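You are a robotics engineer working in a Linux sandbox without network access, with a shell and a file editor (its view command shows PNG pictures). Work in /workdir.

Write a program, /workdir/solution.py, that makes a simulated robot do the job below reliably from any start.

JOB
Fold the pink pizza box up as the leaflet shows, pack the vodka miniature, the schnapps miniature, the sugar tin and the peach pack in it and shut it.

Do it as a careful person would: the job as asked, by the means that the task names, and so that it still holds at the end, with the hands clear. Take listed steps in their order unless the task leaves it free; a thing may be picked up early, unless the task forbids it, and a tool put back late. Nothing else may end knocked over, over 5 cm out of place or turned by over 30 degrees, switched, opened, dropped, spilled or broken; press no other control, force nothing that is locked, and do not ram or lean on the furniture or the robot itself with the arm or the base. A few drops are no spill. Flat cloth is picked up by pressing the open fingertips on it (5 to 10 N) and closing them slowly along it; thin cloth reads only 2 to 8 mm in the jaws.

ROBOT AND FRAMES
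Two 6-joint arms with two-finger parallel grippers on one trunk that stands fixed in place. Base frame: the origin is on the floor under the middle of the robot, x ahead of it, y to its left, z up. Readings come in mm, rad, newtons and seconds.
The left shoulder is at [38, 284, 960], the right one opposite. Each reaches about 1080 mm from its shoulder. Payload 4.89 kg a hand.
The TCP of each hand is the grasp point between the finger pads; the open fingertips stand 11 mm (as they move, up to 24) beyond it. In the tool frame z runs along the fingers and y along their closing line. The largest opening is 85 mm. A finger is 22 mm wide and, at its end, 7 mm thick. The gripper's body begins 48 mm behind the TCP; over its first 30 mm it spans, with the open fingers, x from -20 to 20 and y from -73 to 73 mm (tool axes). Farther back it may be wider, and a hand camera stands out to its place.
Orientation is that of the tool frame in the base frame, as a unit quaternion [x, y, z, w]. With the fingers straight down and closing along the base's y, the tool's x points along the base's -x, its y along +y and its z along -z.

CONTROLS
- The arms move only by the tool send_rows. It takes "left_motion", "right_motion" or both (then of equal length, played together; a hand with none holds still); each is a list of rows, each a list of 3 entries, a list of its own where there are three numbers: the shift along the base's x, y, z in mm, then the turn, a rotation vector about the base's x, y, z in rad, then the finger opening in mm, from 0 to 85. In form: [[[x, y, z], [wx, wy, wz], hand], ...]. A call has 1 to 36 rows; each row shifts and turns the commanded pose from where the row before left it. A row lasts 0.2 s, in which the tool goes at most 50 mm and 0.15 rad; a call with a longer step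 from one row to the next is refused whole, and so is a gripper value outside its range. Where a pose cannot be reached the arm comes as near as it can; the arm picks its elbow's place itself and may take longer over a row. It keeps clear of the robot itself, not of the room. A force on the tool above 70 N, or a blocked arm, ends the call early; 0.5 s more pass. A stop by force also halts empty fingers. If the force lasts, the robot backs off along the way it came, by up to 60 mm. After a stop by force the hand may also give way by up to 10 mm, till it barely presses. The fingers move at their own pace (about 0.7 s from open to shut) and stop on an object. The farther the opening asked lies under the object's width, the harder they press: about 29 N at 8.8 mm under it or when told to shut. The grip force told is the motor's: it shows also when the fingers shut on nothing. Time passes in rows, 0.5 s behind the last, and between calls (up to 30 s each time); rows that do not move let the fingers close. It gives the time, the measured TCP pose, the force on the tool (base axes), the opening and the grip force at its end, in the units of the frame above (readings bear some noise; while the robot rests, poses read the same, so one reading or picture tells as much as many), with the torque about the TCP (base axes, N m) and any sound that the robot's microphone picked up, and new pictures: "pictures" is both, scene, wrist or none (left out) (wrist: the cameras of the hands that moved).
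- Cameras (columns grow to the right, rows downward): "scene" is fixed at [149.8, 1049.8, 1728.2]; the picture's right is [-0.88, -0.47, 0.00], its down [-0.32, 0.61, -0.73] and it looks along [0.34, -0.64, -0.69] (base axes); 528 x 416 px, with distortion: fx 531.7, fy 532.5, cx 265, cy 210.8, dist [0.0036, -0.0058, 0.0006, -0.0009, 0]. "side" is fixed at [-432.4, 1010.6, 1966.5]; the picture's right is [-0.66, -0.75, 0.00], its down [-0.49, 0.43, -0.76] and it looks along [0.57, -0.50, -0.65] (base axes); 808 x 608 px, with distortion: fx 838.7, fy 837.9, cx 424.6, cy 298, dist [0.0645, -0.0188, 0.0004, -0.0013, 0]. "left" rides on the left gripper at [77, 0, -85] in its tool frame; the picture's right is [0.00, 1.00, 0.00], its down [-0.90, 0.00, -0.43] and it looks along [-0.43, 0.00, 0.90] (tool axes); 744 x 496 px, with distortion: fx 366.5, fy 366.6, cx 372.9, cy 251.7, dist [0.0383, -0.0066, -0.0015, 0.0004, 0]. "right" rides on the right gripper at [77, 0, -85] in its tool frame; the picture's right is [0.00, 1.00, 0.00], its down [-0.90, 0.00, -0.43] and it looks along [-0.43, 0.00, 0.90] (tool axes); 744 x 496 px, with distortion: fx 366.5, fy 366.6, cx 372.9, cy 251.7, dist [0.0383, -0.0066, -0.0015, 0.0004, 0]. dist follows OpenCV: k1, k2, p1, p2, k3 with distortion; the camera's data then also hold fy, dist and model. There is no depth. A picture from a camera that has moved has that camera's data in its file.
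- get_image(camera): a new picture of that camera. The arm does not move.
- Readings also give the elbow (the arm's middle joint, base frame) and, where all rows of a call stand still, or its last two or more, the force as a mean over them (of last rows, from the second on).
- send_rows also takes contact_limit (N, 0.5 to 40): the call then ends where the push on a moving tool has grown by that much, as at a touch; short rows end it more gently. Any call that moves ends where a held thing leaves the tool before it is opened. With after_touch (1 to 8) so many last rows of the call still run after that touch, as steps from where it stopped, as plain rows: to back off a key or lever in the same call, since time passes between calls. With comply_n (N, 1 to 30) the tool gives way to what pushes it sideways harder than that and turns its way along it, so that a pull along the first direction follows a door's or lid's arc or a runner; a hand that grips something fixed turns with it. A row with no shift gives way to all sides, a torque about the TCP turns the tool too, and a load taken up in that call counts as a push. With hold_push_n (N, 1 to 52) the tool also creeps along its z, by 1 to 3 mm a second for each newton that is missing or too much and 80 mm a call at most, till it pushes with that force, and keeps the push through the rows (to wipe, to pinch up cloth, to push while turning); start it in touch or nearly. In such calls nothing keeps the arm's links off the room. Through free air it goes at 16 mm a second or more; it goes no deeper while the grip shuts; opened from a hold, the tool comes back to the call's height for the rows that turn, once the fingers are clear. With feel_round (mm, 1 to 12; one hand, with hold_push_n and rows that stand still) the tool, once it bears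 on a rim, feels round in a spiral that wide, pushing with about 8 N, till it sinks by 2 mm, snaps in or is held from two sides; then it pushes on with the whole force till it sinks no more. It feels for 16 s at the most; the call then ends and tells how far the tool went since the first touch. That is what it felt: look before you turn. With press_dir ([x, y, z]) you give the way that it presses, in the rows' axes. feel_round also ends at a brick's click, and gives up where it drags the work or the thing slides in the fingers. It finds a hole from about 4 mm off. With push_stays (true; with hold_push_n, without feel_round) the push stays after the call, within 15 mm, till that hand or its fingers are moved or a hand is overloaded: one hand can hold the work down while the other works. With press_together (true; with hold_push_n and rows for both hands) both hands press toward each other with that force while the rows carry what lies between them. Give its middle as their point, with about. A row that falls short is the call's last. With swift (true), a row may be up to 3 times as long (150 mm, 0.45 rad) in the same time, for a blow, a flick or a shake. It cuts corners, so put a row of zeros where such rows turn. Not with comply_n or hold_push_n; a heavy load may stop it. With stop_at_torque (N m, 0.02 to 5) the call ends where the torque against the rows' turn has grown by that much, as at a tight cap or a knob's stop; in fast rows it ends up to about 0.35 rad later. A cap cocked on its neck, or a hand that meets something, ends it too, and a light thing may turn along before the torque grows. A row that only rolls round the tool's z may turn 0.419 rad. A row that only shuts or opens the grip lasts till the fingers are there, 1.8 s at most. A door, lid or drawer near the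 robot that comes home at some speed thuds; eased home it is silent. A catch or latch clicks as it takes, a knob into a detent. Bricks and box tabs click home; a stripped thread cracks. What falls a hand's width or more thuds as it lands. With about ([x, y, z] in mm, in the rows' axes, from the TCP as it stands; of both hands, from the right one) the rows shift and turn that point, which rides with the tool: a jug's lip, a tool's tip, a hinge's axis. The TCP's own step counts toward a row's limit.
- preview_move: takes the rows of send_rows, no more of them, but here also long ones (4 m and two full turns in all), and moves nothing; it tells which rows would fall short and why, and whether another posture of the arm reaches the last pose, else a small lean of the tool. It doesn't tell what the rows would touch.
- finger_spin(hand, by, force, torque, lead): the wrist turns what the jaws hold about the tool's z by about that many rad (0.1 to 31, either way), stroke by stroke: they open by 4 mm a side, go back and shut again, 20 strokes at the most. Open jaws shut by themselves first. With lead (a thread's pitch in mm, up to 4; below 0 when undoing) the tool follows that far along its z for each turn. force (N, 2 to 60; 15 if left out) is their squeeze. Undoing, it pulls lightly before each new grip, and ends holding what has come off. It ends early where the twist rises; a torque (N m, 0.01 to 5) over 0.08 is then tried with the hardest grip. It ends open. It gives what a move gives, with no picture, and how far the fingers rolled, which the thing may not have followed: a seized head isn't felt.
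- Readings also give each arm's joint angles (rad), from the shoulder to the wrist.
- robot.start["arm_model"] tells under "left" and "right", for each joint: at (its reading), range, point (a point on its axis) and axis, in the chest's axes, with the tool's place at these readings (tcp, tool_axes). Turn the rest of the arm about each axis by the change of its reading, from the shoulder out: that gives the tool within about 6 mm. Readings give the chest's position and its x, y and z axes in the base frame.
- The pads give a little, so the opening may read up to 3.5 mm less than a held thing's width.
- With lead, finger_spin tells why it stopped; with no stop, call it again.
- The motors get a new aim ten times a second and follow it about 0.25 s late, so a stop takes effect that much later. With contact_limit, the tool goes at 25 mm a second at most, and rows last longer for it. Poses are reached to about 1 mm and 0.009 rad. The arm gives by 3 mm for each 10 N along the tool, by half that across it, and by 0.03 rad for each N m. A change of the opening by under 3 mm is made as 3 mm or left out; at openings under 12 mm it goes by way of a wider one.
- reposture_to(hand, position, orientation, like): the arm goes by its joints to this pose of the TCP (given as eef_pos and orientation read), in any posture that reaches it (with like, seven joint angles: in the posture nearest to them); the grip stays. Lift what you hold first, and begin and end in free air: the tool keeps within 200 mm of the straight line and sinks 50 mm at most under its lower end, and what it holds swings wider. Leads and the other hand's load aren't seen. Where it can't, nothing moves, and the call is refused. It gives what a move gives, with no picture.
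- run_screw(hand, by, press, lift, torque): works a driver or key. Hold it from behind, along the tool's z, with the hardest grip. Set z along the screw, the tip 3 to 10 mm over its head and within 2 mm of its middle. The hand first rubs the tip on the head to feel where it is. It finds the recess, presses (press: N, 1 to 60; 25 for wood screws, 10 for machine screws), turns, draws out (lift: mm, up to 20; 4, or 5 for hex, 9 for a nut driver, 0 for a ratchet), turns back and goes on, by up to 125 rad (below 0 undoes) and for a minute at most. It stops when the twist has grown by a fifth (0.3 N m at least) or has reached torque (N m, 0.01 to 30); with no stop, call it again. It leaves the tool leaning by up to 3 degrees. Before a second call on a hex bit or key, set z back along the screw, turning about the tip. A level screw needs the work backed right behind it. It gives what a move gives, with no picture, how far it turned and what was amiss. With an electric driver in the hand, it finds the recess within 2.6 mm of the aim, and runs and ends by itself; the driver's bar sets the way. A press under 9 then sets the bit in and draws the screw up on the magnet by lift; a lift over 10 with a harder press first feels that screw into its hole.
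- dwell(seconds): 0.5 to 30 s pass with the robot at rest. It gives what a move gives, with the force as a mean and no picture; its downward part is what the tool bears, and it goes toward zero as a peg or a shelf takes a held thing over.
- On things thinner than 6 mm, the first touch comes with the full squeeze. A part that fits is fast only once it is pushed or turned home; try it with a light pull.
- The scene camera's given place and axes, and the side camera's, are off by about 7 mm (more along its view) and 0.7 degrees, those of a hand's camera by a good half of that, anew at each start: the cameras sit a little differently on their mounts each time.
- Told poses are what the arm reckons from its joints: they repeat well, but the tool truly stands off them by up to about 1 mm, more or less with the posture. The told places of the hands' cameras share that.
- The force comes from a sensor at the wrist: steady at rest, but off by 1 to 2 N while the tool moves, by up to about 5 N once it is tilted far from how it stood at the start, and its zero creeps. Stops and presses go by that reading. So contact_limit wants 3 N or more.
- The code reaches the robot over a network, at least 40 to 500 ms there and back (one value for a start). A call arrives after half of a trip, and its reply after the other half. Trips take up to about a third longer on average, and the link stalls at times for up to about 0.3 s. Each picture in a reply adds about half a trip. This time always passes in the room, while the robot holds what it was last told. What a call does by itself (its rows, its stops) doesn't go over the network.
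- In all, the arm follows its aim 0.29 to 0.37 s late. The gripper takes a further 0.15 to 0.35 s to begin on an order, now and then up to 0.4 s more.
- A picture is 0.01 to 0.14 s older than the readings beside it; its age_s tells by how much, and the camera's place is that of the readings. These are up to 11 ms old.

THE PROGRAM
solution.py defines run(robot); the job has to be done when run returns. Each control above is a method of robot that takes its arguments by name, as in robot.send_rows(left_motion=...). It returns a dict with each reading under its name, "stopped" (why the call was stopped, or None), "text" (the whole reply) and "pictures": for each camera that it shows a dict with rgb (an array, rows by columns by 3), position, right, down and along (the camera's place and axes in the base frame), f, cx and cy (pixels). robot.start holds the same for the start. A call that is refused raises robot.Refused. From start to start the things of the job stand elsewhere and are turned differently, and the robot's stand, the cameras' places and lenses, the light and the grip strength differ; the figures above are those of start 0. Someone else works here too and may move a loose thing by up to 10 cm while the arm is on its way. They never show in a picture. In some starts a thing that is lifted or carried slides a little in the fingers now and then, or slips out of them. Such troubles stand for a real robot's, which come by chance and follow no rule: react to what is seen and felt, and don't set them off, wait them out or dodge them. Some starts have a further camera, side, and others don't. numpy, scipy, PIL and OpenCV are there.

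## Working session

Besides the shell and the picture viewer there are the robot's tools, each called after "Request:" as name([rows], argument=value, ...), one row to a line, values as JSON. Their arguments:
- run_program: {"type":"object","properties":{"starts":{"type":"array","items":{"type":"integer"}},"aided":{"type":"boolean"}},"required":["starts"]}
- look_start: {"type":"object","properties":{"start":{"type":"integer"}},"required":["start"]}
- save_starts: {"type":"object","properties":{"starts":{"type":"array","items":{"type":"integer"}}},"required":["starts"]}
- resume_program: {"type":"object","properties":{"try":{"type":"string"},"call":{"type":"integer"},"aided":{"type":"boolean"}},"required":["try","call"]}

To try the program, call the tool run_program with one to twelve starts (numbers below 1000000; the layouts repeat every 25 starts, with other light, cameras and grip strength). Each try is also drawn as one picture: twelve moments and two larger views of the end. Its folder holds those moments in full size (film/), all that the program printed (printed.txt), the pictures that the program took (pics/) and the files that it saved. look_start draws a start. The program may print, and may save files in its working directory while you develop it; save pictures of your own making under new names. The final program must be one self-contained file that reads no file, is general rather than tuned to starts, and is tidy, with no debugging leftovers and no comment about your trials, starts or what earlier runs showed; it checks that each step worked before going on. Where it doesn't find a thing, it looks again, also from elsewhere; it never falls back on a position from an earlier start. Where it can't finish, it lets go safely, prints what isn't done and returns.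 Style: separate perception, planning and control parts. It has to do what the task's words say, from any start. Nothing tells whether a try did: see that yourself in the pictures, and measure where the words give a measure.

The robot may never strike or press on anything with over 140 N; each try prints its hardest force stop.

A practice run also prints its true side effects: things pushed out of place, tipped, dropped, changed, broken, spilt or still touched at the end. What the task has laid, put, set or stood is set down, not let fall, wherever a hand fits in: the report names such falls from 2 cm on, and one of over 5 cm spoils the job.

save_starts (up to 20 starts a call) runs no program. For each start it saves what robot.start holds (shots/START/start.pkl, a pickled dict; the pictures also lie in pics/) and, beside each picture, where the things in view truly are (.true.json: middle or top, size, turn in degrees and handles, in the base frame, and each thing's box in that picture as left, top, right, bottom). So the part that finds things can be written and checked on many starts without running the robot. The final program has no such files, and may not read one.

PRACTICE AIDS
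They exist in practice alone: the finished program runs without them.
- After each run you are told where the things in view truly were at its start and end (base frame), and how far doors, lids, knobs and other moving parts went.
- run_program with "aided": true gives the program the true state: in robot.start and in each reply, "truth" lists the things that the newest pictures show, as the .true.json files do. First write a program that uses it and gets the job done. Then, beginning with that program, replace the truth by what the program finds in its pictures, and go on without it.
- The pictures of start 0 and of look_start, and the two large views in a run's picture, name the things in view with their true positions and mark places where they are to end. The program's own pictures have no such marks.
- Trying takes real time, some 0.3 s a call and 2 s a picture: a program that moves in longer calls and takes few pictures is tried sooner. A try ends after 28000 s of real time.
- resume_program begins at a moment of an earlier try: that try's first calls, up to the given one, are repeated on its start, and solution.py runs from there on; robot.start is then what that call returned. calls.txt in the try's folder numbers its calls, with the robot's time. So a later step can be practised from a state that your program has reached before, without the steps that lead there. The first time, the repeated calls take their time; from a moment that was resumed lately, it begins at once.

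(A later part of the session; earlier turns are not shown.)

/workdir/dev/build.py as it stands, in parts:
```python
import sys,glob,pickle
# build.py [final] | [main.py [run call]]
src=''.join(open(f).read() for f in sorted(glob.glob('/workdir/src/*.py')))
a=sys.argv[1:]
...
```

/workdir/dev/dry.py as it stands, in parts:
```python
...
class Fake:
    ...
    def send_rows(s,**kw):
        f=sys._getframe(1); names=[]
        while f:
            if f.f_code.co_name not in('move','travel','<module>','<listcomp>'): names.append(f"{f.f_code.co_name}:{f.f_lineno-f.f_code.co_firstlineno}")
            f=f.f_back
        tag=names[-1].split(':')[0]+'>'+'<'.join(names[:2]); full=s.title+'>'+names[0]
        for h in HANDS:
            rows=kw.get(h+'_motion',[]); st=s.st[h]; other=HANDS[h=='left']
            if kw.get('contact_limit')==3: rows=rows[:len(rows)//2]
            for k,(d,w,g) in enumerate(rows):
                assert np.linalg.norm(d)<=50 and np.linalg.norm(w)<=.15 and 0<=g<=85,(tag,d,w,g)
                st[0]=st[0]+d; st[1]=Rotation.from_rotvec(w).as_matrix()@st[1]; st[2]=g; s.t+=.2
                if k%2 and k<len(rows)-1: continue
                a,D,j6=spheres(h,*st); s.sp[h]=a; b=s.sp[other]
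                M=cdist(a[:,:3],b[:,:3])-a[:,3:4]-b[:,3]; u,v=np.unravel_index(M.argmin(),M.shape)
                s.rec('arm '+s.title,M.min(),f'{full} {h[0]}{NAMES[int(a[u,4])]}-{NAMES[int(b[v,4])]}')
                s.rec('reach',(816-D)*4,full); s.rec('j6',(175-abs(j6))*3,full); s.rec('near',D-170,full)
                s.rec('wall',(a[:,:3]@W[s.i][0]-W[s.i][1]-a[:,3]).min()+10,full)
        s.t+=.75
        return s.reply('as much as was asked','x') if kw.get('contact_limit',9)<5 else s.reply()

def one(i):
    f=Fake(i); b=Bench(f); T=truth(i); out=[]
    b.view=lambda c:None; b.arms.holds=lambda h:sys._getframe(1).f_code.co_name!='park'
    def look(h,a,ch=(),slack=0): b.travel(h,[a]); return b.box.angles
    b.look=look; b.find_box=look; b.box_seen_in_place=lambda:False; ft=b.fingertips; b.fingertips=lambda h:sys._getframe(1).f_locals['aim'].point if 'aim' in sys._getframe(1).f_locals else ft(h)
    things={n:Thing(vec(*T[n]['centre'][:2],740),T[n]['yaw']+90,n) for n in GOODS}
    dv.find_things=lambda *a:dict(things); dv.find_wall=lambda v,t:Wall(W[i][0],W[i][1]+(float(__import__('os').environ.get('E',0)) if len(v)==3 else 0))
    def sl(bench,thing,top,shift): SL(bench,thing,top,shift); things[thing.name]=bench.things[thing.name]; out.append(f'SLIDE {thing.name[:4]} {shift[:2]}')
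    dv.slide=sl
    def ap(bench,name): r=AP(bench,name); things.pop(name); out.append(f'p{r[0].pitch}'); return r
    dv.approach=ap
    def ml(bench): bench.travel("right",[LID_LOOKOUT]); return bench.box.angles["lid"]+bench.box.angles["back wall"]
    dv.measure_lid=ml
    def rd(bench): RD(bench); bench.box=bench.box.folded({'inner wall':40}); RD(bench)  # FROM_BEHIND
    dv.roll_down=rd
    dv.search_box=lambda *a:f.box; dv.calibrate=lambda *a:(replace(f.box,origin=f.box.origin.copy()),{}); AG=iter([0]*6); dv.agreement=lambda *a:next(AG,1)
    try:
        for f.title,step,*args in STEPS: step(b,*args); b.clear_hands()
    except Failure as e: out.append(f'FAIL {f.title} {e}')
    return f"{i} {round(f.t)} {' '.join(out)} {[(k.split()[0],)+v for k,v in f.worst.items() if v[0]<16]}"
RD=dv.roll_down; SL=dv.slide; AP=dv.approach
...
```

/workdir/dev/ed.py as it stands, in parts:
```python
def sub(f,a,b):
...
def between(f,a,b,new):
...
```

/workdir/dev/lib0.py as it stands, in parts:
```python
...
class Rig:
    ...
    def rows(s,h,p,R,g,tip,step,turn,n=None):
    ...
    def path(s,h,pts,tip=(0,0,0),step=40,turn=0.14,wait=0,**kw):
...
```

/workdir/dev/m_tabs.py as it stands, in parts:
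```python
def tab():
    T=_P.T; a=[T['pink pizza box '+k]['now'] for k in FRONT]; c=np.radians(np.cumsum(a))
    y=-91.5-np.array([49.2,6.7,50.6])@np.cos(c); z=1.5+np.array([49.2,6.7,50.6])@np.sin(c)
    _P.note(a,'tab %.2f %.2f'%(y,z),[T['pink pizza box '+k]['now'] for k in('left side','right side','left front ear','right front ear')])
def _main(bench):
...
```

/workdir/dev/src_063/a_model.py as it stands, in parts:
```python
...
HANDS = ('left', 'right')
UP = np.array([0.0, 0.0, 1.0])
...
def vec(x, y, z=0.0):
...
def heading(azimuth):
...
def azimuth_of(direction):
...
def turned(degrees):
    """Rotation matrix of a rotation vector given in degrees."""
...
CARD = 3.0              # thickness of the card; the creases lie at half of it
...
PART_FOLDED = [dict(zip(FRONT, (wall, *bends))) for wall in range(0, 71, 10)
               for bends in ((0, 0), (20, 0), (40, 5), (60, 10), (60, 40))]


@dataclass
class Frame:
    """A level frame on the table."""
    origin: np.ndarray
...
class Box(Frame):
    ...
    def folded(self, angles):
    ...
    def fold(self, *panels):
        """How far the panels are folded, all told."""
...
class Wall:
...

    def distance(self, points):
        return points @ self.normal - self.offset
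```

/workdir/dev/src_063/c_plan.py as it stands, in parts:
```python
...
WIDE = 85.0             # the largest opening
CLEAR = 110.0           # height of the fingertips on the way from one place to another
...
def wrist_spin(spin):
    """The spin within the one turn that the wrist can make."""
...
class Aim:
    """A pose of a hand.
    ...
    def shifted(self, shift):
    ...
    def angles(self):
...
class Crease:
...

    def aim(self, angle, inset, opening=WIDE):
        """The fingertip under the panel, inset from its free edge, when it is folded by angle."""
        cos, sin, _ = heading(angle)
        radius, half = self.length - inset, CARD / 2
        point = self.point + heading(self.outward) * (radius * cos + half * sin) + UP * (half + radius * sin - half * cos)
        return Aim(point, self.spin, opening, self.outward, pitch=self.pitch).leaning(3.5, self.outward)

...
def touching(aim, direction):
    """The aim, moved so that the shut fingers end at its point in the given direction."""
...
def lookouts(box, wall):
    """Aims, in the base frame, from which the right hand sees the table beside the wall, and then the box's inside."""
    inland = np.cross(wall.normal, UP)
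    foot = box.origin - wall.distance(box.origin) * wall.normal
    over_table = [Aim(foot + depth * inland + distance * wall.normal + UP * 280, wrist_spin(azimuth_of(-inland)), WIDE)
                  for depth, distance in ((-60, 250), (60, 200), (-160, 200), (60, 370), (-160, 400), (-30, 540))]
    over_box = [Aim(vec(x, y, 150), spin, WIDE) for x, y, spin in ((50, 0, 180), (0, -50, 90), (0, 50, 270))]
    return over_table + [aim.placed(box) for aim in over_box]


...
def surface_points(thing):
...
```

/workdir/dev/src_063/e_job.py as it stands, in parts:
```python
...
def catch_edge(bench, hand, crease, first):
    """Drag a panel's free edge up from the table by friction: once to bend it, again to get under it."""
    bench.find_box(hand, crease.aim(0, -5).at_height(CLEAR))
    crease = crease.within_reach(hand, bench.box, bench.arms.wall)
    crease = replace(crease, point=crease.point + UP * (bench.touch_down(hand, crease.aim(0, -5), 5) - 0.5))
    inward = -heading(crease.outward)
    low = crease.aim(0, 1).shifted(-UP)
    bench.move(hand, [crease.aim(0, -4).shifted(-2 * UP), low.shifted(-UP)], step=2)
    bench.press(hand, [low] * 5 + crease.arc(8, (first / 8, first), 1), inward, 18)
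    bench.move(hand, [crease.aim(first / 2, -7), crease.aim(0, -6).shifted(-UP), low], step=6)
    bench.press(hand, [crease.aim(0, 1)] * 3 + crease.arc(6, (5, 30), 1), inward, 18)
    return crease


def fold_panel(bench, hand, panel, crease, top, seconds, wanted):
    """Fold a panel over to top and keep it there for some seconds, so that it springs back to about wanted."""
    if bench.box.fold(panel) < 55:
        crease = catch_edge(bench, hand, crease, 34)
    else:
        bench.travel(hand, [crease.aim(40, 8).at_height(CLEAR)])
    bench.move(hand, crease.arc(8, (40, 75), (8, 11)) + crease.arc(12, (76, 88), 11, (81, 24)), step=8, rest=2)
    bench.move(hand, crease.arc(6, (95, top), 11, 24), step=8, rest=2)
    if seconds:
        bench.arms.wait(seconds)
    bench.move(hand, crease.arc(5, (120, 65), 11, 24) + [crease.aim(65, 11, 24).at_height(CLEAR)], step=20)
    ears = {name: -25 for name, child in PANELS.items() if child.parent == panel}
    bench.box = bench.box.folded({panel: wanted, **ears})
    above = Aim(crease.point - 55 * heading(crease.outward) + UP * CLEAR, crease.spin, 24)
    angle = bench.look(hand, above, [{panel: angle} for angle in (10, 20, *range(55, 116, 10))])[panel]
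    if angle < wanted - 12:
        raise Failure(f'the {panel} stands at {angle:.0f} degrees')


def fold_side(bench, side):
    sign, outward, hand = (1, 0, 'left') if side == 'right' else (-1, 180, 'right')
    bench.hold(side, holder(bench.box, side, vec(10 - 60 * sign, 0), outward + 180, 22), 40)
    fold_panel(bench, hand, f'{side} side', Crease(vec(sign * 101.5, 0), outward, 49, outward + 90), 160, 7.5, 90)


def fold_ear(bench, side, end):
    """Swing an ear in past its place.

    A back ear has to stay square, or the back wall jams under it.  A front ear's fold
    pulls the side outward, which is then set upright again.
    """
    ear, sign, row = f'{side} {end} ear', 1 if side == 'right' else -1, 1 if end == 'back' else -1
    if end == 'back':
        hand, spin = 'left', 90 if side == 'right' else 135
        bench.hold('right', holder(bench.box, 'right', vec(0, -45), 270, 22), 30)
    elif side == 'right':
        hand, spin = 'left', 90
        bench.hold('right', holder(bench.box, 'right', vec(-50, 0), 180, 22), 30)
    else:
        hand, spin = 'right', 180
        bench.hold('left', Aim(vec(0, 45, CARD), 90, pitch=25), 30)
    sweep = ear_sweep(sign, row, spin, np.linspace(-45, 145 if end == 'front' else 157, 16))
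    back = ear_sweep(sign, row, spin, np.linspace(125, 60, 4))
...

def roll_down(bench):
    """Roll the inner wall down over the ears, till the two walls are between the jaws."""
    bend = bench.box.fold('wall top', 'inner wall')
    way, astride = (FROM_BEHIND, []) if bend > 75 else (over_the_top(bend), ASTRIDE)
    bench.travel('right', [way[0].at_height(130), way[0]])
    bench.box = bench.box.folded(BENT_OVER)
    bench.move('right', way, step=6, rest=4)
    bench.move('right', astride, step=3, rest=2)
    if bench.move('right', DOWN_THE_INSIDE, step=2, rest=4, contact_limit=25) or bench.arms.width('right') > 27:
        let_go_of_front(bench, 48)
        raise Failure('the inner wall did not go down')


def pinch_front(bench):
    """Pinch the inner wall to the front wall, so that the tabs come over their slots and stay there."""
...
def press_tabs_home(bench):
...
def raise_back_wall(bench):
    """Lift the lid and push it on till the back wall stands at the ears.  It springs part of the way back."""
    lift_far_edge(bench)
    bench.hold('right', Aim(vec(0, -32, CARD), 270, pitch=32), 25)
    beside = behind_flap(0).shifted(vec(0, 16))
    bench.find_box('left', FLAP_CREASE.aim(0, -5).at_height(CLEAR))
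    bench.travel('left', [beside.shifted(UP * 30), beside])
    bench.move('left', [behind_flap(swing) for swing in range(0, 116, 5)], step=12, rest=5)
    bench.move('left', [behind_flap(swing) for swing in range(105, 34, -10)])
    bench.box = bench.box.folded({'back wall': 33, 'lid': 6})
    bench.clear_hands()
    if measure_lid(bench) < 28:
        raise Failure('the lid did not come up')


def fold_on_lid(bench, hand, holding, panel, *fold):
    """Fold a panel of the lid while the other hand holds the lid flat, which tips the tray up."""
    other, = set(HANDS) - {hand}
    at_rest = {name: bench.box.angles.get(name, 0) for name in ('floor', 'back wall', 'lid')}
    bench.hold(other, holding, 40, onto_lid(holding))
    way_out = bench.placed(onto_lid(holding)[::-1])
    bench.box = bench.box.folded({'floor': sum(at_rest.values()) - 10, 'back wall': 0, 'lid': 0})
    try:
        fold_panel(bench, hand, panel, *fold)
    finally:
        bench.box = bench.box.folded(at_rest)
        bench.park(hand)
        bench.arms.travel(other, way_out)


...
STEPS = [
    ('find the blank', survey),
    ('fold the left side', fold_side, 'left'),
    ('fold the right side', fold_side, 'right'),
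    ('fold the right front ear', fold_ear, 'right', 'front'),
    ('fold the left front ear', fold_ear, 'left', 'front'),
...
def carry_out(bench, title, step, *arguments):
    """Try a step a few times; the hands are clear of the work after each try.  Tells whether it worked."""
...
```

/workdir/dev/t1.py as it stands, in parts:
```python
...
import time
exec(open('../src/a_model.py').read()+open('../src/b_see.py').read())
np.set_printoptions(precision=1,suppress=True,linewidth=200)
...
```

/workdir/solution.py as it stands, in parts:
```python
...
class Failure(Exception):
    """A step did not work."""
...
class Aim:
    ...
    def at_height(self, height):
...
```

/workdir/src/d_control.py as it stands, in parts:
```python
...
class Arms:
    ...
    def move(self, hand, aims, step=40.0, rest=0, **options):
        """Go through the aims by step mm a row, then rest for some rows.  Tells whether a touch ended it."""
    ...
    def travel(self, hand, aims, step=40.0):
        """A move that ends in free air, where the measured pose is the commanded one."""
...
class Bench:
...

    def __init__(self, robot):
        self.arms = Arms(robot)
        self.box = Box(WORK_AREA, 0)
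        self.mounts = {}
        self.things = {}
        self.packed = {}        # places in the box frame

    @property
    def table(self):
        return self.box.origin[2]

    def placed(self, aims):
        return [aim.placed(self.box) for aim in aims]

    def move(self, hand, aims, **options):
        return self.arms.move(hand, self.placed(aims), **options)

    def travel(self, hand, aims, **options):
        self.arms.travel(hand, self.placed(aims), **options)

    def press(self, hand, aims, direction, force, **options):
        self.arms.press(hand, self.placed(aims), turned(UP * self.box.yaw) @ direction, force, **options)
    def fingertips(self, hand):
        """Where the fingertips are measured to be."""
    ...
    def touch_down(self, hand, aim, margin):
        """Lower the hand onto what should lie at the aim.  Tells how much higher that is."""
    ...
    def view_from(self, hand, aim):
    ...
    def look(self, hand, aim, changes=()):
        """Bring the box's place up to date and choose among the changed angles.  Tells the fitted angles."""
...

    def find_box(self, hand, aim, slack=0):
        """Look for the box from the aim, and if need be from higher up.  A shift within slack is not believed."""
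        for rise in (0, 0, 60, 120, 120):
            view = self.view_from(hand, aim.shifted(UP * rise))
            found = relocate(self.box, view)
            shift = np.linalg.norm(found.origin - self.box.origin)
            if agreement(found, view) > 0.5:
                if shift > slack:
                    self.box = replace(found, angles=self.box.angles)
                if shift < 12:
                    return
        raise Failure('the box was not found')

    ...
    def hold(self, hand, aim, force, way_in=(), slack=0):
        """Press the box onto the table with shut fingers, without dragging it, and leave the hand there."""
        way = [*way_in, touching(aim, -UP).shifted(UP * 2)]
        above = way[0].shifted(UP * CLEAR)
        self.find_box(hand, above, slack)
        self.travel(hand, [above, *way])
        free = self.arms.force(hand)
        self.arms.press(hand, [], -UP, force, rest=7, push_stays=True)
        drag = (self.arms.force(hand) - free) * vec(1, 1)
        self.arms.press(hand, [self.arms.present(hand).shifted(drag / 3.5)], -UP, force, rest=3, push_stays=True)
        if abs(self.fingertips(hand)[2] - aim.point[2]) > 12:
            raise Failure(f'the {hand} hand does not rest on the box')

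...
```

Request:
resume_program(try="063_start211", call=136, aided=true)

```text
start 211: the program ran to its end; ended at 357 s after 0 calls; force stops 0; side effects: kit box is still touched; kit box front is still touched; kit box inner is still touched; picture: runs/066_start211/film.png
truly, at the start (base frame, mm): pink pizza box middle [732.0, 120.0, 741.0], turned 15.0 degrees; vodka miniature middle [783.0, -152.0, 750.0], turned -59.0 degrees; pink pizza box inside top [731.0, 121.0, 743.0], turned 15.0 degrees; schnapps miniature middle [826.0, -301.0, 750.0], turned -143.0 degrees; sugar tin middle [675.0, -139.0, 750.0], turned 44.0 degrees; peach pack middle [954.0, -156.0, 750.0], turned 143.0 degrees; pink pizza box left back ear middle [580.0, 199.0, 741.0], turned to 0.0 degrees (shut 90.0, open 0.0); pink pizza box left lid wing middle [560.0, 313.0, 741.0], turned to 0.0 degrees (shut 90.0, open 0.0); pink pizza box left side middle [610.0, 87.0, 741.0], turned to 0.0 degrees (shut 90.0, open 0.0); pink pizza box back wall middle [702.0, 232.0, 741.0], turned to -0.0 degrees (shut 90.0, open 0.0); pink pizza box left front ear middle [640.0, -26.0, 741.0], turned to -0.0 degrees (shut 90.0, open 0.0); pink pizza box lid middle [673.0, 339.0, 741.0], turned to 0.0 degrees (shut 90.0, open 0.0); pink pizza box lid flap middle [646.0, 442.0, 741.0], turned to 0.0 degrees (shut 90.0, open 0.0); pink pizza box inner wall middle [776.0, -46.0, 741.0], turned to 0.0 degrees (shut 90.0, open 0.0); pink pizza box wall top middle [769.0, -20.0, 741.0], turned to -0.0 degrees (shut 90.0, open 0.0)
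truly, at the end (base frame, mm): pink pizza box middle [731.0, 115.0, 741.0], turned 14.0 degrees; vodka miniature middle [783.0, -152.0, 750.0], turned -59.0 degrees; pink pizza box inside top [731.0, 117.0, 743.0], turned 14.0 degrees; schnapps miniature middle [826.0, -301.0, 750.0], turned -143.0 degrees; sugar tin middle [675.0, -139.0, 750.0], turned 44.0 degrees; peach pack middle [954.0, -156.0, 750.0], turned 143.0 degrees; pink pizza box wall top middle [753.0, 30.0, 792.0], turned to 69.9 degrees (shut 90.0, open 0.0); pink pizza box inner wall middle [752.0, 33.0, 769.0], turned to 110.2 degrees (shut 90.0, open 0.0); pink pizza box front wall middle [753.0, 27.0, 766.0], turned to 90.0 degrees (shut 90.0, open 0.0); pink pizza box back wall middle [703.0, 228.0, 741.0], turned to 0.0 degrees (shut 90.0, open 0.0); pink pizza box left side middle [633.0, 91.0, 766.0], turned to 90.1 degrees (shut 90.0, open 0.0); pink pizza box right side middle [830.0, 140.0, 766.0], turned to 89.4 degrees (shut 90.0, open 0.0); pink pizza box left back ear middle [597.0, 200.0, 766.0], turned to -17.5 degrees (shut 90.0, open 0.0); pink pizza box right back ear middle [808.0, 253.0, 766.0], turned to -13.9 degrees (shut 90.0, open 0.0); pink pizza box lid middle [676.0, 336.0, 742.0], turned to -0.0 degrees (shut 90.0, open 0.0); pink pizza box left lid wing middle [562.0, 311.0, 742.0], turned to 0.0 degrees (shut 90.0, open 0.0)
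truly, parts that move: pink pizza box left back ear turns from 90 (shut) to 0 (open) degrees: 0 at the start, -17.5 to 0 on the way, -17.5 at the end; pink pizza box left lid wing turns from 90 (shut) to 0 (open) degrees: 0 at the start, 0 to 0 on the way, 0 at the end; pink pizza box left side turns from 90 (shut) to 0 (open) degrees: 0 at the start, 0 to 90.1 on the way, 90.1 at the end; pink pizza box back wall turns from 90 (shut) to 0 (open) degrees: -0 at the start, -0 to -0 on the way, 0 at the end; pink pizza box left front ear turns from 90 (shut) to 0 (open) degrees: -0 at the start, -0 to -0 on the way, -0 at the end; pink pizza box lid turns from 90 (shut) to 0 (open) degrees: 0 at the start, 0 to 0 on the way, -0 at the end; pink pizza box lid flap turns from 90 (shut) to 0 (open) degrees: 0 at the start, 0 to 0 on the way, 0 at the end; pink pizza box inner wall turns from 90 (shut) to 0 (open) degrees: 0 at the start, 0 to 110.2 on the way, 110.2 at the end
EXC KeyError('pink pizza box left front ear')
calls 135 cpu 0
```

```bash
cd /workdir && cut -c1-130 runs/066_start211/log.txt | sed 's/err\[.*//' ; grep -h -A1 "grip:3<let_go_of_front" runs/05[18]*/log.txt runs/06[04]*/log.txt | grep grip:3 | grep -o "WT=.*" | sort | uniq -c
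```

```text
Traceback (most recent call last):
  File "solution.py", line 1562, in run
    _main(bench)
    ~~~~~^^^^^^^
  File "solution.py", line 1577, in _main
    bench.arms.resync('right'); tab()
                                ~~~^^
  File "solution.py", line 1574, in tab
    _P.note(a,'tab %.2f %.2f'%(y,z),[T['pink pizza box '+k]['now'] for k in('left side','right side','left front ear','right front
                                     ~^^^^^^^^^^^^^^^^^^^^^
KeyError: 'pink pizza box left front ear'
      2 WT=75 IW=104
      1 WT=76 IW=102
     14 WT=76 IW=103
      1 WT=77 IW=102
```

```bash
cd /workdir && sed -i "s/,'left front ear','right front ear')/)/" dev/m_tabs.py && python3 dev/build.py dev/m_tabs.py 064_start211 135
```

```text
/workdir/runs/064_start211 lock_front:6
```

Request:
resume_program(try="063_start211", call=136, aided=true)

```text
start 211: the program ran to its end; ended at 392 s after 20 calls; force stops 0; side effects: kit box is still touched; kit box roll is still touched; picture: runs/067_start211/film.png
truly, at the start (base frame, mm): pink pizza box middle [732.0, 120.0, 741.0], turned 15.0 degrees; vodka miniature middle [783.0, -152.0, 750.0], turned -59.0 degrees; pink pizza box inside top [731.0, 121.0, 743.0], turned 15.0 degrees; schnapps miniature middle [826.0, -301.0, 750.0], turned -143.0 degrees; sugar tin middle [675.0, -139.0, 750.0], turned 44.0 degrees; peach pack middle [954.0, -156.0, 750.0], turned 143.0 degrees; pink pizza box left back ear middle [580.0, 199.0, 741.0], turned to 0.0 degrees (shut 90.0, open 0.0); pink pizza box left lid wing middle [560.0, 313.0, 741.0], turned to 0.0 degrees (shut 90.0, open 0.0); pink pizza box left side middle [610.0, 87.0, 741.0], turned to 0.0 degrees (shut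 90.0, open 0.0); pink pizza box back wall middle [702.0, 232.0, 741.0], turned to -0.0 degrees (shut 90.0, open 0.0); pink pizza box left front ear middle [640.0, -26.0, 741.0], turned to -0.0 degrees (shut 90.0, open 0.0); pink pizza box lid middle [673.0, 339.0, 741.0], turned to 0.0 degrees (shut 90.0, open 0.0); pink pizza box lid flap middle [646.0, 442.0, 741.0], turned to 0.0 degrees (shut 90.0, open 0.0); pink pizza box inner wall middle [776.0, -46.0, 741.0], turned to 0.0 degrees (shut 90.0, open 0.0); pink pizza box wall top middle [769.0, -20.0, 741.0], turned to -0.0 degrees (shut 90.0, open 0.0)
truly, at the end (base frame, mm): pink pizza box middle [731.0, 118.0, 741.0], turned 14.0 degrees; vodka miniature middle [783.0, -152.0, 750.0], turned -59.0 degrees; pink pizza box inside top [731.0, 119.0, 743.0], turned 14.0 degrees; schnapps miniature middle [826.0, -301.0, 750.0], turned -143.0 degrees; sugar tin middle [675.0, -139.0, 750.0], turned 44.0 degrees; peach pack middle [954.0, -156.0, 750.0], turned 143.0 degrees; pink pizza box wall top middle [752.0, 32.0, 791.0], turned to 86.8 degrees (shut 90.0, open 0.0); pink pizza box inner wall middle [751.0, 36.0, 767.0], turned to 92.4 degrees (shut 90.0, open 0.0); pink pizza box front wall middle [753.0, 29.0, 766.0], turned to 90.0 degrees (shut 90.0, open 0.0); pink pizza box back wall middle [703.0, 231.0, 741.0], turned to 0.0 degrees (shut 90.0, open 0.0); pink pizza box left side middle [632.0, 93.0, 766.0], turned to 89.9 degrees (shut 90.0, open 0.0); pink pizza box right side middle [830.0, 143.0, 766.0], turned to 89.1 degrees (shut 90.0, open 0.0); pink pizza box left back ear middle [597.0, 202.0, 766.0], turned to -17.5 degrees (shut 90.0, open 0.0); pink pizza box right back ear middle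 [808.0, 256.0, 766.0], turned to -13.9 degrees (shut 90.0, open 0.0); pink pizza box lid middle [676.0, 338.0, 741.0], turned to -0.0 degrees (shut 90.0, open 0.0); pink pizza box left lid wing middle [562.0, 313.0, 742.0], turned to 0.0 degrees (shut 90.0, open 0.0)
truly, parts that move: pink pizza box left back ear turns from 90 (shut) to 0 (open) degrees: 0 at the start, -17.5 to 0 on the way, -17.5 at the end; pink pizza box left lid wing turns from 90 (shut) to 0 (open) degrees: 0 at the start, 0 to 0 on the way, 0 at the end; pink pizza box left side turns from 90 (shut) to 0 (open) degrees: 0 at the start, 0 to 90.1 on the way, 89.9 at the end; pink pizza box back wall turns from 90 (shut) to 0 (open) degrees: -0 at the start, -0 to -0 on the way, 0 at the end; pink pizza box left front ear turns from 90 (shut) to 0 (open) degrees: -0 at the start, -0 to -0 on the way, -0 at the end; pink pizza box lid turns from 90 (shut) to 0 (open) degrees: 0 at the start, 0 to 0 on the way, -0 at the end; pink pizza box lid flap turns from 90 (shut) to 0 (open) degrees: 0 at the start, 0 to 0 on the way, 0 at the end; pink pizza box inner wall turns from 90 (shut) to 0 (open) degrees: 0 at the start, 0 to 110.2 on the way, 92.4 at the end
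calls 155 cpu 0
```

```bash
cd /workdir && cut -c1-130 runs/067_start211/log.txt | sed 's/err\[.*//'
```

```text
   # [90.0, 69.9, 110.2] tab -85.30 2.40 [90.1, 89.4]
136 359s grip:3<_main:3 R[-0.4 -93.2 23.1] p-0 g29.9 F[-0. -0.1 -0.2] 
   # [89.8, 69.6, 108.9] tab -83.90 2.48 [90.1, 89.3]
137 361s grip:3<let_go_of_front:1 R[-0.4 -93.2 23.2] p-0 g29.9 F[-0. 0.2 -0.1] 
138 362s let_go_of_front:2<_main:4 R[1.2 -90.4 76.4] p0 g29.9 F[0.3 -0.3 0.1] 
139 364s view_from:1<look:2 R[-0.4 -109.7 130.5] p-0 g29.9 F[-0.1 -0.2 0.1] 
140 0s view_from:2<look:2 PIC right 
   # [89.8, 69.6, 108.7] tab -83.72 2.48 [90.1, 89.3]
141 367s _main:6 R[0.3 -86.7 18.5] p0 g29.9 F[0.1 -0.2 -0.1] 
   # [89.8, 69.6, 108.6] tab -83.63 2.49 [90.1, 89.3]
142 369s _main:7 R[0.1 -87.8 18.7] p-0 g9.2/45 F[-1.1 -2.1 0.2] 
   # [90.0, 70.9, 109.3] tab -85.35 2.29 [90.1, 89.3]
143 370s grip:3<_main:8 R[-0.4 -87.2 19.9] p0 g29.9 F[0.5 -0.2 -0.3] 
   # [89.7, 74.4, 104.5] tab -84.08 1.95 [90.0, 89.2]
144 372s _main:9 R[0.2 -87. 75.1] p0 g29.9 F[0.2 -0. -0.2] 
145 374s _main:6 R[-0.5 -86.7 19.1] p0 g29.9 F[0.1 -0.3 0.1] 
   # [89.6, 75.4, 103.5] tab -84.05 1.85 [90.0, 89.2]
146 376s _main:7 R[0.5 -87.4 18.3] p0 g9.2/45 F[-0.5 -1.6 0.1] 
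   # [89.9, 76.5, 103.9] tab -85.34 1.68 [90.0, 89.2]
147 377s grip:3<_main:8 R[0.3 -87.6 19.5] p0 g29.9 F[0. 0.1 0.2] 
   # [89.6, 76.7, 102.2] tab -84.01 1.70 [90.0, 89.2]
148 379s _main:9 R[0.3 -87.3 75.2] p0 g29.9 F[-0.1 0.1 0.3] 
149 381s _main:6 R[0.1 -86.6 18.1] p-0 g29.9 F[0.1 0.2 0.5] 
   # [89.6, 76.8, 102.2] tab -84.10 1.69 [90.0, 89.1]
150 383s _main:7 R[-0. -87.2 18.7] p0 g9.2/45 F[1.2 2.3 0.4] 
   # [89.7, 77.1, 103.3] tab -85.32 1.63 [89.9, 89.1]
151 384s grip:3<_main:8 R[0.3 -87.7 19.6] p0 g29.9 F[0.1 0.1 0.1] 
   # [89.6, 77.2, 101.8] tab -84.08 1.64 [89.9, 89.1]
152 386s _main:9 R[-0.4 -87.3 75.3] p0 g29.9 F[-0.4 0. 0. ] 
153 388s press_tabs_home:2<_main:10 R[-0.2 -85.9 80. ] p-0 g0.0 F[0.1 -0.2 -0.1] 
154 389s press_tabs_home:3<_main:10 R[-0. -86.2 55.9] p0 g0.0 F[0.2 0.1 0.3] 
155 392s press:2<press:1 R[0.5 -85.6 50.3] p0 g0.0 F[-5.7 0.4 23.5] ['heard: click, click'] 
   # [90.0, 86.8, 92.4] tab -84.10 0.48 [89.9, 89.1]
```

```bash
cd /workdir && cat dev/ed.py && grep -h "hold:5<raise_back" runs/05*/log.txt runs/06*/log.txt | sed -E 's/.*R\[([^]]*)\].*F\[([^]]*)\] err\[([^]]*)\].*/\1 \2 \3/' | awk '{printf "%.1f/%.1f ", $2-$8, $6}' | tr ' ' '\n' | sort -n | head -6 | tr '\n' ' '; echo; for d in runs/05[18]* runs/06[04]*; do awk '/^   #/{on=index($0,"back ear")>0} on' $d/log.txt | grep "hold:5"; done | sed -E 's/.*R\[([^]]*)\].*F\[([^]]*)\] err\[([^]]*)\].*/\1 \2 \3/' | awk '{printf "%.1f/%.1f ", $2-$8, $6}' | tr ' ' '\n' | sort -n | head -8 | tr '\n' ' '
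```

```text
def sub(f,a,b):
    s=open('/workdir/src/'+f).read(); assert s.count(a)==1,(f,a,s.count(a)); open('/workdir/src/'+f,'w').write(s.replace(a,b))
def between(f,a,b,new):
    s=open('/workdir/src/'+f).read(); i=s.index(a); j=s.index(b,i) if b else len(s); open('/workdir/src/'+f,'w').write(s[:i]+new+s[j:])
-35.3/0.7 -34.2/0.6 -34.0/1.3 -33.2/0.5 -33.2/2.2 -32.7/0.8 
-50.0/13.2 -46.5/0.9 -46.1/1.0 -45.9/1.6 -45.7/-0.4 -45.5/0.2 -45.4/0.6 -45.4/1.1 
```

```bash
cd /workdir && python3 - <<'E'
import sys; sys.path.insert(0,'dev')
from ed import *
# model
sub('a_model.py','''               for bends in ((0, 0), (20, 0), (40, 5), (60, 10), (60, 40))]
''','''               for bends in ((0, 0), (20, 0), (40, 5), (60, 10), (60, 40))]

# A raised lid that is held flat tips the tray up, whose weight takes some of the fold out of the back wall's crease.
LID_HELD = {'floor': 31, 'back wall': 0, 'lid': 0}
LID_LET_GO = {'floor': 0, 'back wall': 28, 'lid': 4}
''')
# planning
sub('c_plan.py','''    def aim(self, angle, inset, opening=WIDE):
''','''    def moved(self, shift):
        return replace(self, point=self.point + shift)

    def clear_of_table(self, box, wall):
        """The place moved along the crease, farther out over the table's near edge, so that this can't block the finger."""
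        along = heading(self.outward + 90)
        return self.moved(-25 * np.sign(turned(UP * box.yaw) @ along @ wall.inland) * along)

    def aim(self, angle, inset, opening=WIDE):
''')
sub('a_model.py','''    def distance(self, points):
''','''    @property
    def inland(self):
        """The direction along the wall, away from the table's near edge."""
        return np.cross(self.normal, UP)

    def distance(self, points):
''')
sub('c_plan.py','''    inland = np.cross(wall.normal, UP)
    foot = box.origin - wall.distance(box.origin) * wall.normal
    over_table = [Aim(foot + depth * inland + distance * wall.normal + UP * 280, wrist_spin(azimuth_of(-inland)), WIDE)
''','''    foot, spin = box.origin - wall.distance(box.origin) * wall.normal, wrist_spin(azimuth_of(-wall.inland))
    over_table = [Aim(foot + depth * wall.inland + distance * wall.normal + UP * 280, spin, WIDE)
''')
sub('c_plan.py','''    inland = np.cross(wall.normal, UP)
    points = surface_points(thing)
''','''    inland, points = wall.inland, surface_points(thing)
''')
# control
between('d_control.py','    def find_box(','            found = relocate','''    def find_box(self, hand, aim, slack=0, elsewhere=()):
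        """Look for the box from the aim, if need be from higher up or elsewhere.  A shift within slack is not believed."""
        for lookout in (*(aim.shifted(UP * rise) for rise in (0, 0, 60, 120, 120)), *elsewhere):
            view = self.view_from(hand, lookout)
''')
sub('d_control.py','''        way = [*way_in, touching(aim, -UP).shifted(UP * 2)]
        above = way[0].shifted(UP * CLEAR)
        self.find_box(hand, above, slack)
''','''        resting = touching(aim, -UP)
        way = [*way_in, resting.shifted(UP * 2)]
        above = way[0].shifted(UP * CLEAR)
        self.find_box(hand, above, slack, [Aim(UP * height, aim.spin) for height in (260, 200)])
''')
sub('d_control.py','''        if abs(self.fingertips(hand)[2] - aim.point[2]) > 12:
''','''        if not -12 < self.fingertips(hand)[2] - resting.point[2] < 4:
''')
# job
sub('e_job.py','''    crease = replace(crease, point=crease.point + UP * (bench.touch_down(hand, crease.aim(0, -5), 5) - 0.5))
''','''    rise = bench.touch_down(hand, crease.aim(0, -5), 5)
    crease = crease.moved(UP * (rise - 0.5))
    if rise < -1:       # the outer finger hangs beyond the table's edge, and the inner one has touched the card
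        crease = crease.clear_of_table(bench.box, bench.arms.wall)
        bench.move(hand, [crease.aim(0, -5).shifted(UP * 3)], step=8)
''')
sub('e_job.py','''    if bench.box.fold(panel) < 55:
''','''    if bench.box.fold(panel) < 60:
''')
sub('e_job.py','''for angle in (10, 20, *range(55, 116, 10))])''','''for angle in (0, 10, 20, *range(55, 116, 10))])''')
sub('e_job.py','vec(0, -45), 270, 22)','vec(0, -37), 270, 22)')
sub('e_job.py','Aim(vec(0, -32, CARD), 270, pitch=32)','Aim(vec(0, -29, CARD), 270, pitch=32)')
sub('e_job.py','''        roll_down(bench)
        pinch_front(bench)
    press_tabs_home(bench)
''','''        roll_down(bench)
    else:
        bench.travel('right', [Aim(vec(0, -85, height), 180, 48) for height in (CLEAR, 19)])
    pinch_front(bench)
    press_tabs_home(bench)
''')
sub('e_job.py','''    """Fold a panel of the lid while the other hand holds the lid flat, which tips the tray up."""
    other, = set(HANDS) - {hand}
    at_rest = {name: bench.box.angles.get(name, 0) for name in ('floor', 'back wall', 'lid')}
''','''    """Fold a panel of the lid while the other hand holds the lid flat."""
    other, = set(HANDS) - {hand}
''')
sub('e_job.py',"bench.box.folded({'floor': sum(at_rest.values()) - 10, 'back wall': 0, 'lid': 0})","bench.box.folded(LID_HELD)")
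sub('e_job.py',"bench.box.folded(at_rest)","bench.box.folded(LID_LET_GO)")
E
grep -n "np.cross(wall" src/*.py; awk 'length>128' src/*.py | wc -l
cd dev && sed -i 's/if v\[0\]<16\]/if v[0]<(int(__import__("os").environ.get("M",16)) if "back" in k else 16)]/' dry.py && sed -i 's/    return f"{i} {round(f.t)} {. ..join(out)} {\(\[.*\]\)}"/    low=\1\n    return f"{i} {round(f.t)} {chr(32).join(out)} {low}"/' dry.py && M=35 timeout 500 python3 dry.py 2>&1 | sed "s/fold the //g; s/('arm', //g" | cut -c1-220
```

```text
0
0 899 p0 p0 p10 p0 [10, 'left wing>park:9 rcam-w2')]
1 938 p10 p0 p5 SLIDE peac [-37.6  13.7] p25 []
2 937 p25 p0 p20 p0 [15, 'left wing>park:9 rcam-w2')]
3 921 p0 p10 p20 p5 []
4 942 p0 p0 SLIDE suga [-37.6  13.7] p30 p25 []
5 910 p0 p0 p15 p20 []
6 918 p0 p0 p15 p15 [10, 'left wing>park:9 rcam-w2')]
7 931 SLIDE vodk [-6.9 39.4] p25 p0 p10 p10 [13, 'left wing>park:9 rcam-w2')]
8 925 p0 p0 p5 p5 []
9 920 p0 p10 p5 p30 []
10 914 p20 p5 p0 p5 []
11 930 p0 p10 p0 p5 [10, 'left wing>park:9 rcam-w2'), 10, 'shut the lid>shut_lid:12 lcam-knuck')]
12 921 p5 p0 p20 p20 []
13 952 SLIDE vodk [-37.6  13.7] p25 p5 p10 SLIDE peac [-131.6   47.9] p20 [14, 'left wing>park:9 rcam-w2')]
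14 919 p0 p5 p5 p30 [8, 'shut the lid>shut_lid:13 lcam-knuck')]
15 920 p0 p0 p15 SLIDE peac [-37.6  13.7] p30 [10, 'left wing>park:9 rcam-w2')]
16 909 p0 p0 p15 p10 [15, 'left wing>park:9 rcam-w2')]
17 903 p0 p5 p15 p5 []
18 977 p0 p5 SLIDE suga [-20.  -34.6] p25 SLIDE peac [-103.4   37.6] p10 [11, 'shut the lid>shut_lid:13 lcam-knuck')]
19 925 p0 p0 p25 p10 []
20 941 p0 p5 SLIDE suga [-37.6  13.7] p25 p20 [8, 'shut the lid>shut_lid:12 lcam-knuck')]
21 912 p0 p0 p10 p25 []
22 918 p0 p15 p25 p15 []
23 916 p0 p5 p25 p20 [12, 'shut the lid>shut_lid:12 lcam-knuck')]
24 915 p0 p5 p20 p0 [11, 'left wing>park:9 rcam-w2')]
```

```bash
cd /workdir && python3 - <<'E'
import sys; sys.path.insert(0,'dev')
from ed import *
sub('d_control.py',"[Aim(UP * height, aim.spin) for height in (260, 200)]","[Aim(UP * 260, aim.spin)] * 2")
between('e_job.py',"    angle = bench.look(hand, above, [{panel","\n\ndef fold_side",'''    choices = [{panel: angle} for angle in (0, 10, 20, *range(55, 116, 10))]
    if bench.look(hand, above, choices)[panel] < wanted - 12:       # from there, flat and half raised look alike
        angle = bench.look(hand, crease.aim(0, -5).at_height(CLEAR), choices)[panel]
        raise Failure(f'the {panel} stands at {angle:.0f} degrees')
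''')
s=open('dev/dry.py').read()
s=s.replace("b.look=look; b.find_box=look;","""def fb(h,a,slack=0,elsewhere=()):
        for x in [a]+([a.shifted(UP*120),*elsewhere] if __import__('os').environ.get('ALL') else []): b.travel(h,[x])
    b.look=look; b.find_box=fb;""").replace("rows=rows[:len(rows)//2]","rows=rows[:len(rows)//2-(0 if __import__('os').environ.get('SH') else 1)]")
open('dev/dry.py','w').write(s)
E
cd dev; ALL=1 timeout 550 python3 dry.py 2>&1 | sed "s/fold the //g; s/('arm', //g; s/ p[0-9]*//g; s/SLIDE [a-z]* \[[^]]*\]//g" | cut -c1-220
cat > m_wing.py <<'E'
def _main(bench):
    real=catch_edge; n=[0]
    def fake(bench,hand,crease,first):
        n[0]+=1
        if n[0]>1: return real(bench,hand,crease,first)
        bench.find_box(hand, crease.aim(0, -5).at_height(CLEAR)); return crease
    globals()['catch_edge']=fake
    for step in STEPS:
        if step[0] in ('fold the left wing','fold the flap'): print(step[0],carry_out(bench,*step))
E
cd ..; n=$(grep -B1 -m1 "^   # .*left wing" runs/064_start210/log.txt | head -1 | cut -d' ' -f1); python3 dev/build.py dev/m_wing.py 064_start210 $n; echo "_RESUME['angles'].update(LID_LET_GO)" >> solution.py
```

```text
0 1013 [11, 'left wing>park:9 rcam-w2')]
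1 1057 SLIDEeac [-37.6  13.7] [15, 'left wing>park:9 rcam-w2')]
2 1053 []
3 1039 [13, 'left wing>fb:1 rw2-elbow')]
4 1061  []
5 1021 []
6 1035 [11, 'left wing>park:9 rcam-w2')]
7 1045  [14, 'left wing>park:9 rcam-w2')]
8 1043 [11, 'left wing>park:9 rcam-w2')]
9 1037 []
10 1027 []
11 1048 [10, 'left wing>park:9 rcam-w2'), 10, 'shut the lid>shut_lid:12 lcam-knuck')]
12 1038 []
13 1068  SLIDEeac [-131.6   47.9] []
14 1031 [8, 'shut the lid>shut_lid:13 lcam-knuck')]
15 1034 SLIDEeac [-37.6  13.7] [12, 'left wing>park:9 rcam-w2')]
16 1021 [15, 'left wing>park:9 rcam-w2')]
17 1016 []
18 1096  SLIDEeac [-103.4   37.6] [11, 'shut the lid>shut_lid:13 lcam-knuck')]
19 1040 []
20 1054  [8, 'shut the lid>shut_lid:12 lcam-knuck')]
21 1024 []
22 1031 []
23 1028 [12, 'shut the lid>shut_lid:12 lcam-knuck')]
24 1033 [7, 'left wing>park:9 rcam-w2')]
/workdir/runs/064_start210 fold_wing:3
```

Request:
resume_program(try="063_start210", call=226, aided=true)

```text
start 210: the program ran to its end; ended at 724 s after 61 calls; force stops 0; side effects: none; picture: runs/068_start210/film.png
truly, at the start (base frame, mm): pink pizza box middle [694.0, 90.0, 741.0], turned 58.0 degrees; vodka miniature middle [955.0, -63.0, 750.0], turned -110.0 degrees; pink pizza box inside top [693.0, 91.0, 743.0], turned 58.0 degrees; schnapps miniature middle [735.0, -294.0, 750.0], turned -95.0 degrees; sugar tin middle [696.0, -206.0, 750.0], turned 164.0 degrees; peach pack middle [915.0, -174.0, 750.0], turned 147.0 degrees; pink pizza box back wall middle [595.0, 151.0, 741.0], turned to -0.0 degrees (shut 90.0, open 0.0); pink pizza box lid middle [501.0, 210.0, 741.0], turned to 0.0 degrees (shut 90.0, open 0.0); pink pizza box left back ear middle [530.0, 44.0, 741.0], turned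 to 0.0 degrees (shut 90.0, open 0.0); pink pizza box left lid wing middle [437.0, 112.0, 741.0], turned to 0.0 degrees (shut 90.0, open 0.0); pink pizza box right lid wing middle [559.0, 310.0, 741.0], turned to 0.0 degrees (shut 90.0, open 0.0); pink pizza box right back ear middle [662.0, 258.0, 741.0], turned to 0.0 degrees (shut 90.0, open 0.0); pink pizza box lid flap middle [410.0, 265.0, 741.0], turned to 0.0 degrees (shut 90.0, open 0.0); pink pizza box left side middle [628.0, -17.0, 741.0], turned to 0.0 degrees (shut 90.0, open 0.0); pink pizza box right side middle [760.0, 198.0, 741.0], turned to 0.0 degrees (shut 90.0, open 0.0); pink pizza box left front ear middle [728.0, -79.0, 741.0], turned to -0.0 degrees (shut 90.0, open 0.0)
truly, at the end (base frame, mm): pink pizza box middle [701.0, 86.0, 741.0], turned 58.0 degrees; vodka miniature middle [955.0, -63.0, 750.0], turned -110.0 degrees; pink pizza box inside top [700.0, 87.0, 743.0], turned 58.0 degrees; schnapps miniature middle [735.0, -294.0, 750.0], turned -95.0 degrees; sugar tin middle [696.0, -206.0, 750.0], turned 164.0 degrees; peach pack middle [915.0, -174.0, 750.0], turned 147.0 degrees; pink pizza box left lid wing middle [480.0, 114.0, 827.0], turned to 97.2 degrees (shut 90.0, open 0.0); pink pizza box left side middle [647.0, 0.0, 766.0], turned to 89.9 degrees (shut 90.0, open 0.0); pink pizza box left back ear middle [588.0, 70.0, 766.0], turned to 91.6 degrees (shut 90.0, open 0.0); pink pizza box left front ear middle [737.0, -23.0, 766.0], turned to 89.6 degrees (shut 90.0, open 0.0); pink pizza box lid middle [524.0, 198.0, 809.0], turned to 3.9 degrees (shut 90.0, open 0.0); pink pizza box lid flap middle [464.0, 236.0, 874.0], turned to 65.3 degrees (shut 90.0, open 0.0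); pink pizza box back wall middle [605.0, 146.0, 753.0], turned to 27.3 degrees (shut 90.0, open 0.0); pink pizza box right lid wing middle [581.0, 274.0, 827.0], turned to 94.8 degrees (shut 90.0, open 0.0); pink pizza box wall top middle [776.0, 38.0, 791.0], turned to 88.3 degrees (shut 90.0, open 0.0); pink pizza box inner wall middle [773.0, 40.0, 767.0], turned to 90.9 degrees (shut 90.0, open 0.0)
truly, parts that move: pink pizza box back wall turns from 90 (shut) to 0 (open) degrees: -0 at the start, -0.1 to 90.5 on the way, 27.3 at the end; pink pizza box lid turns from 90 (shut) to 0 (open) degrees: 0 at the start, 0 to 23.6 on the way, 3.9 at the end; pink pizza box left back ear turns from 90 (shut) to 0 (open) degrees: 0 at the start, -45 to 155.8 on the way, 91.6 at the end; pink pizza box left lid wing turns from 90 (shut) to 0 (open) degrees: 0 at the start, 0 to 163.5 on the way, 97.2 at the end; pink pizza box right lid wing turns from 90 (shut) to 0 (open) degrees: 0 at the start, 0 to 159.7 on the way, 94.8 at the end; pink pizza box right back ear turns from 90 (shut) to 0 (open) degrees: 0 at the start, -49.5 to 153.8 on the way, 90.3 at the end; pink pizza box lid flap turns from 90 (shut) to 0 (open) degrees: 0 at the start, 0 to 128.2 on the way, 65.3 at the end; pink pizza box left side turns from 90 (shut) to 0 (open) degrees: 0 at the start, 0 to 150.8 on the way, 89.9 at the end
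Trying to fold the left wing: the left wing stands at 0 degrees.
fold the left wing True
fold the flap True
calls 298 cpu 4
```

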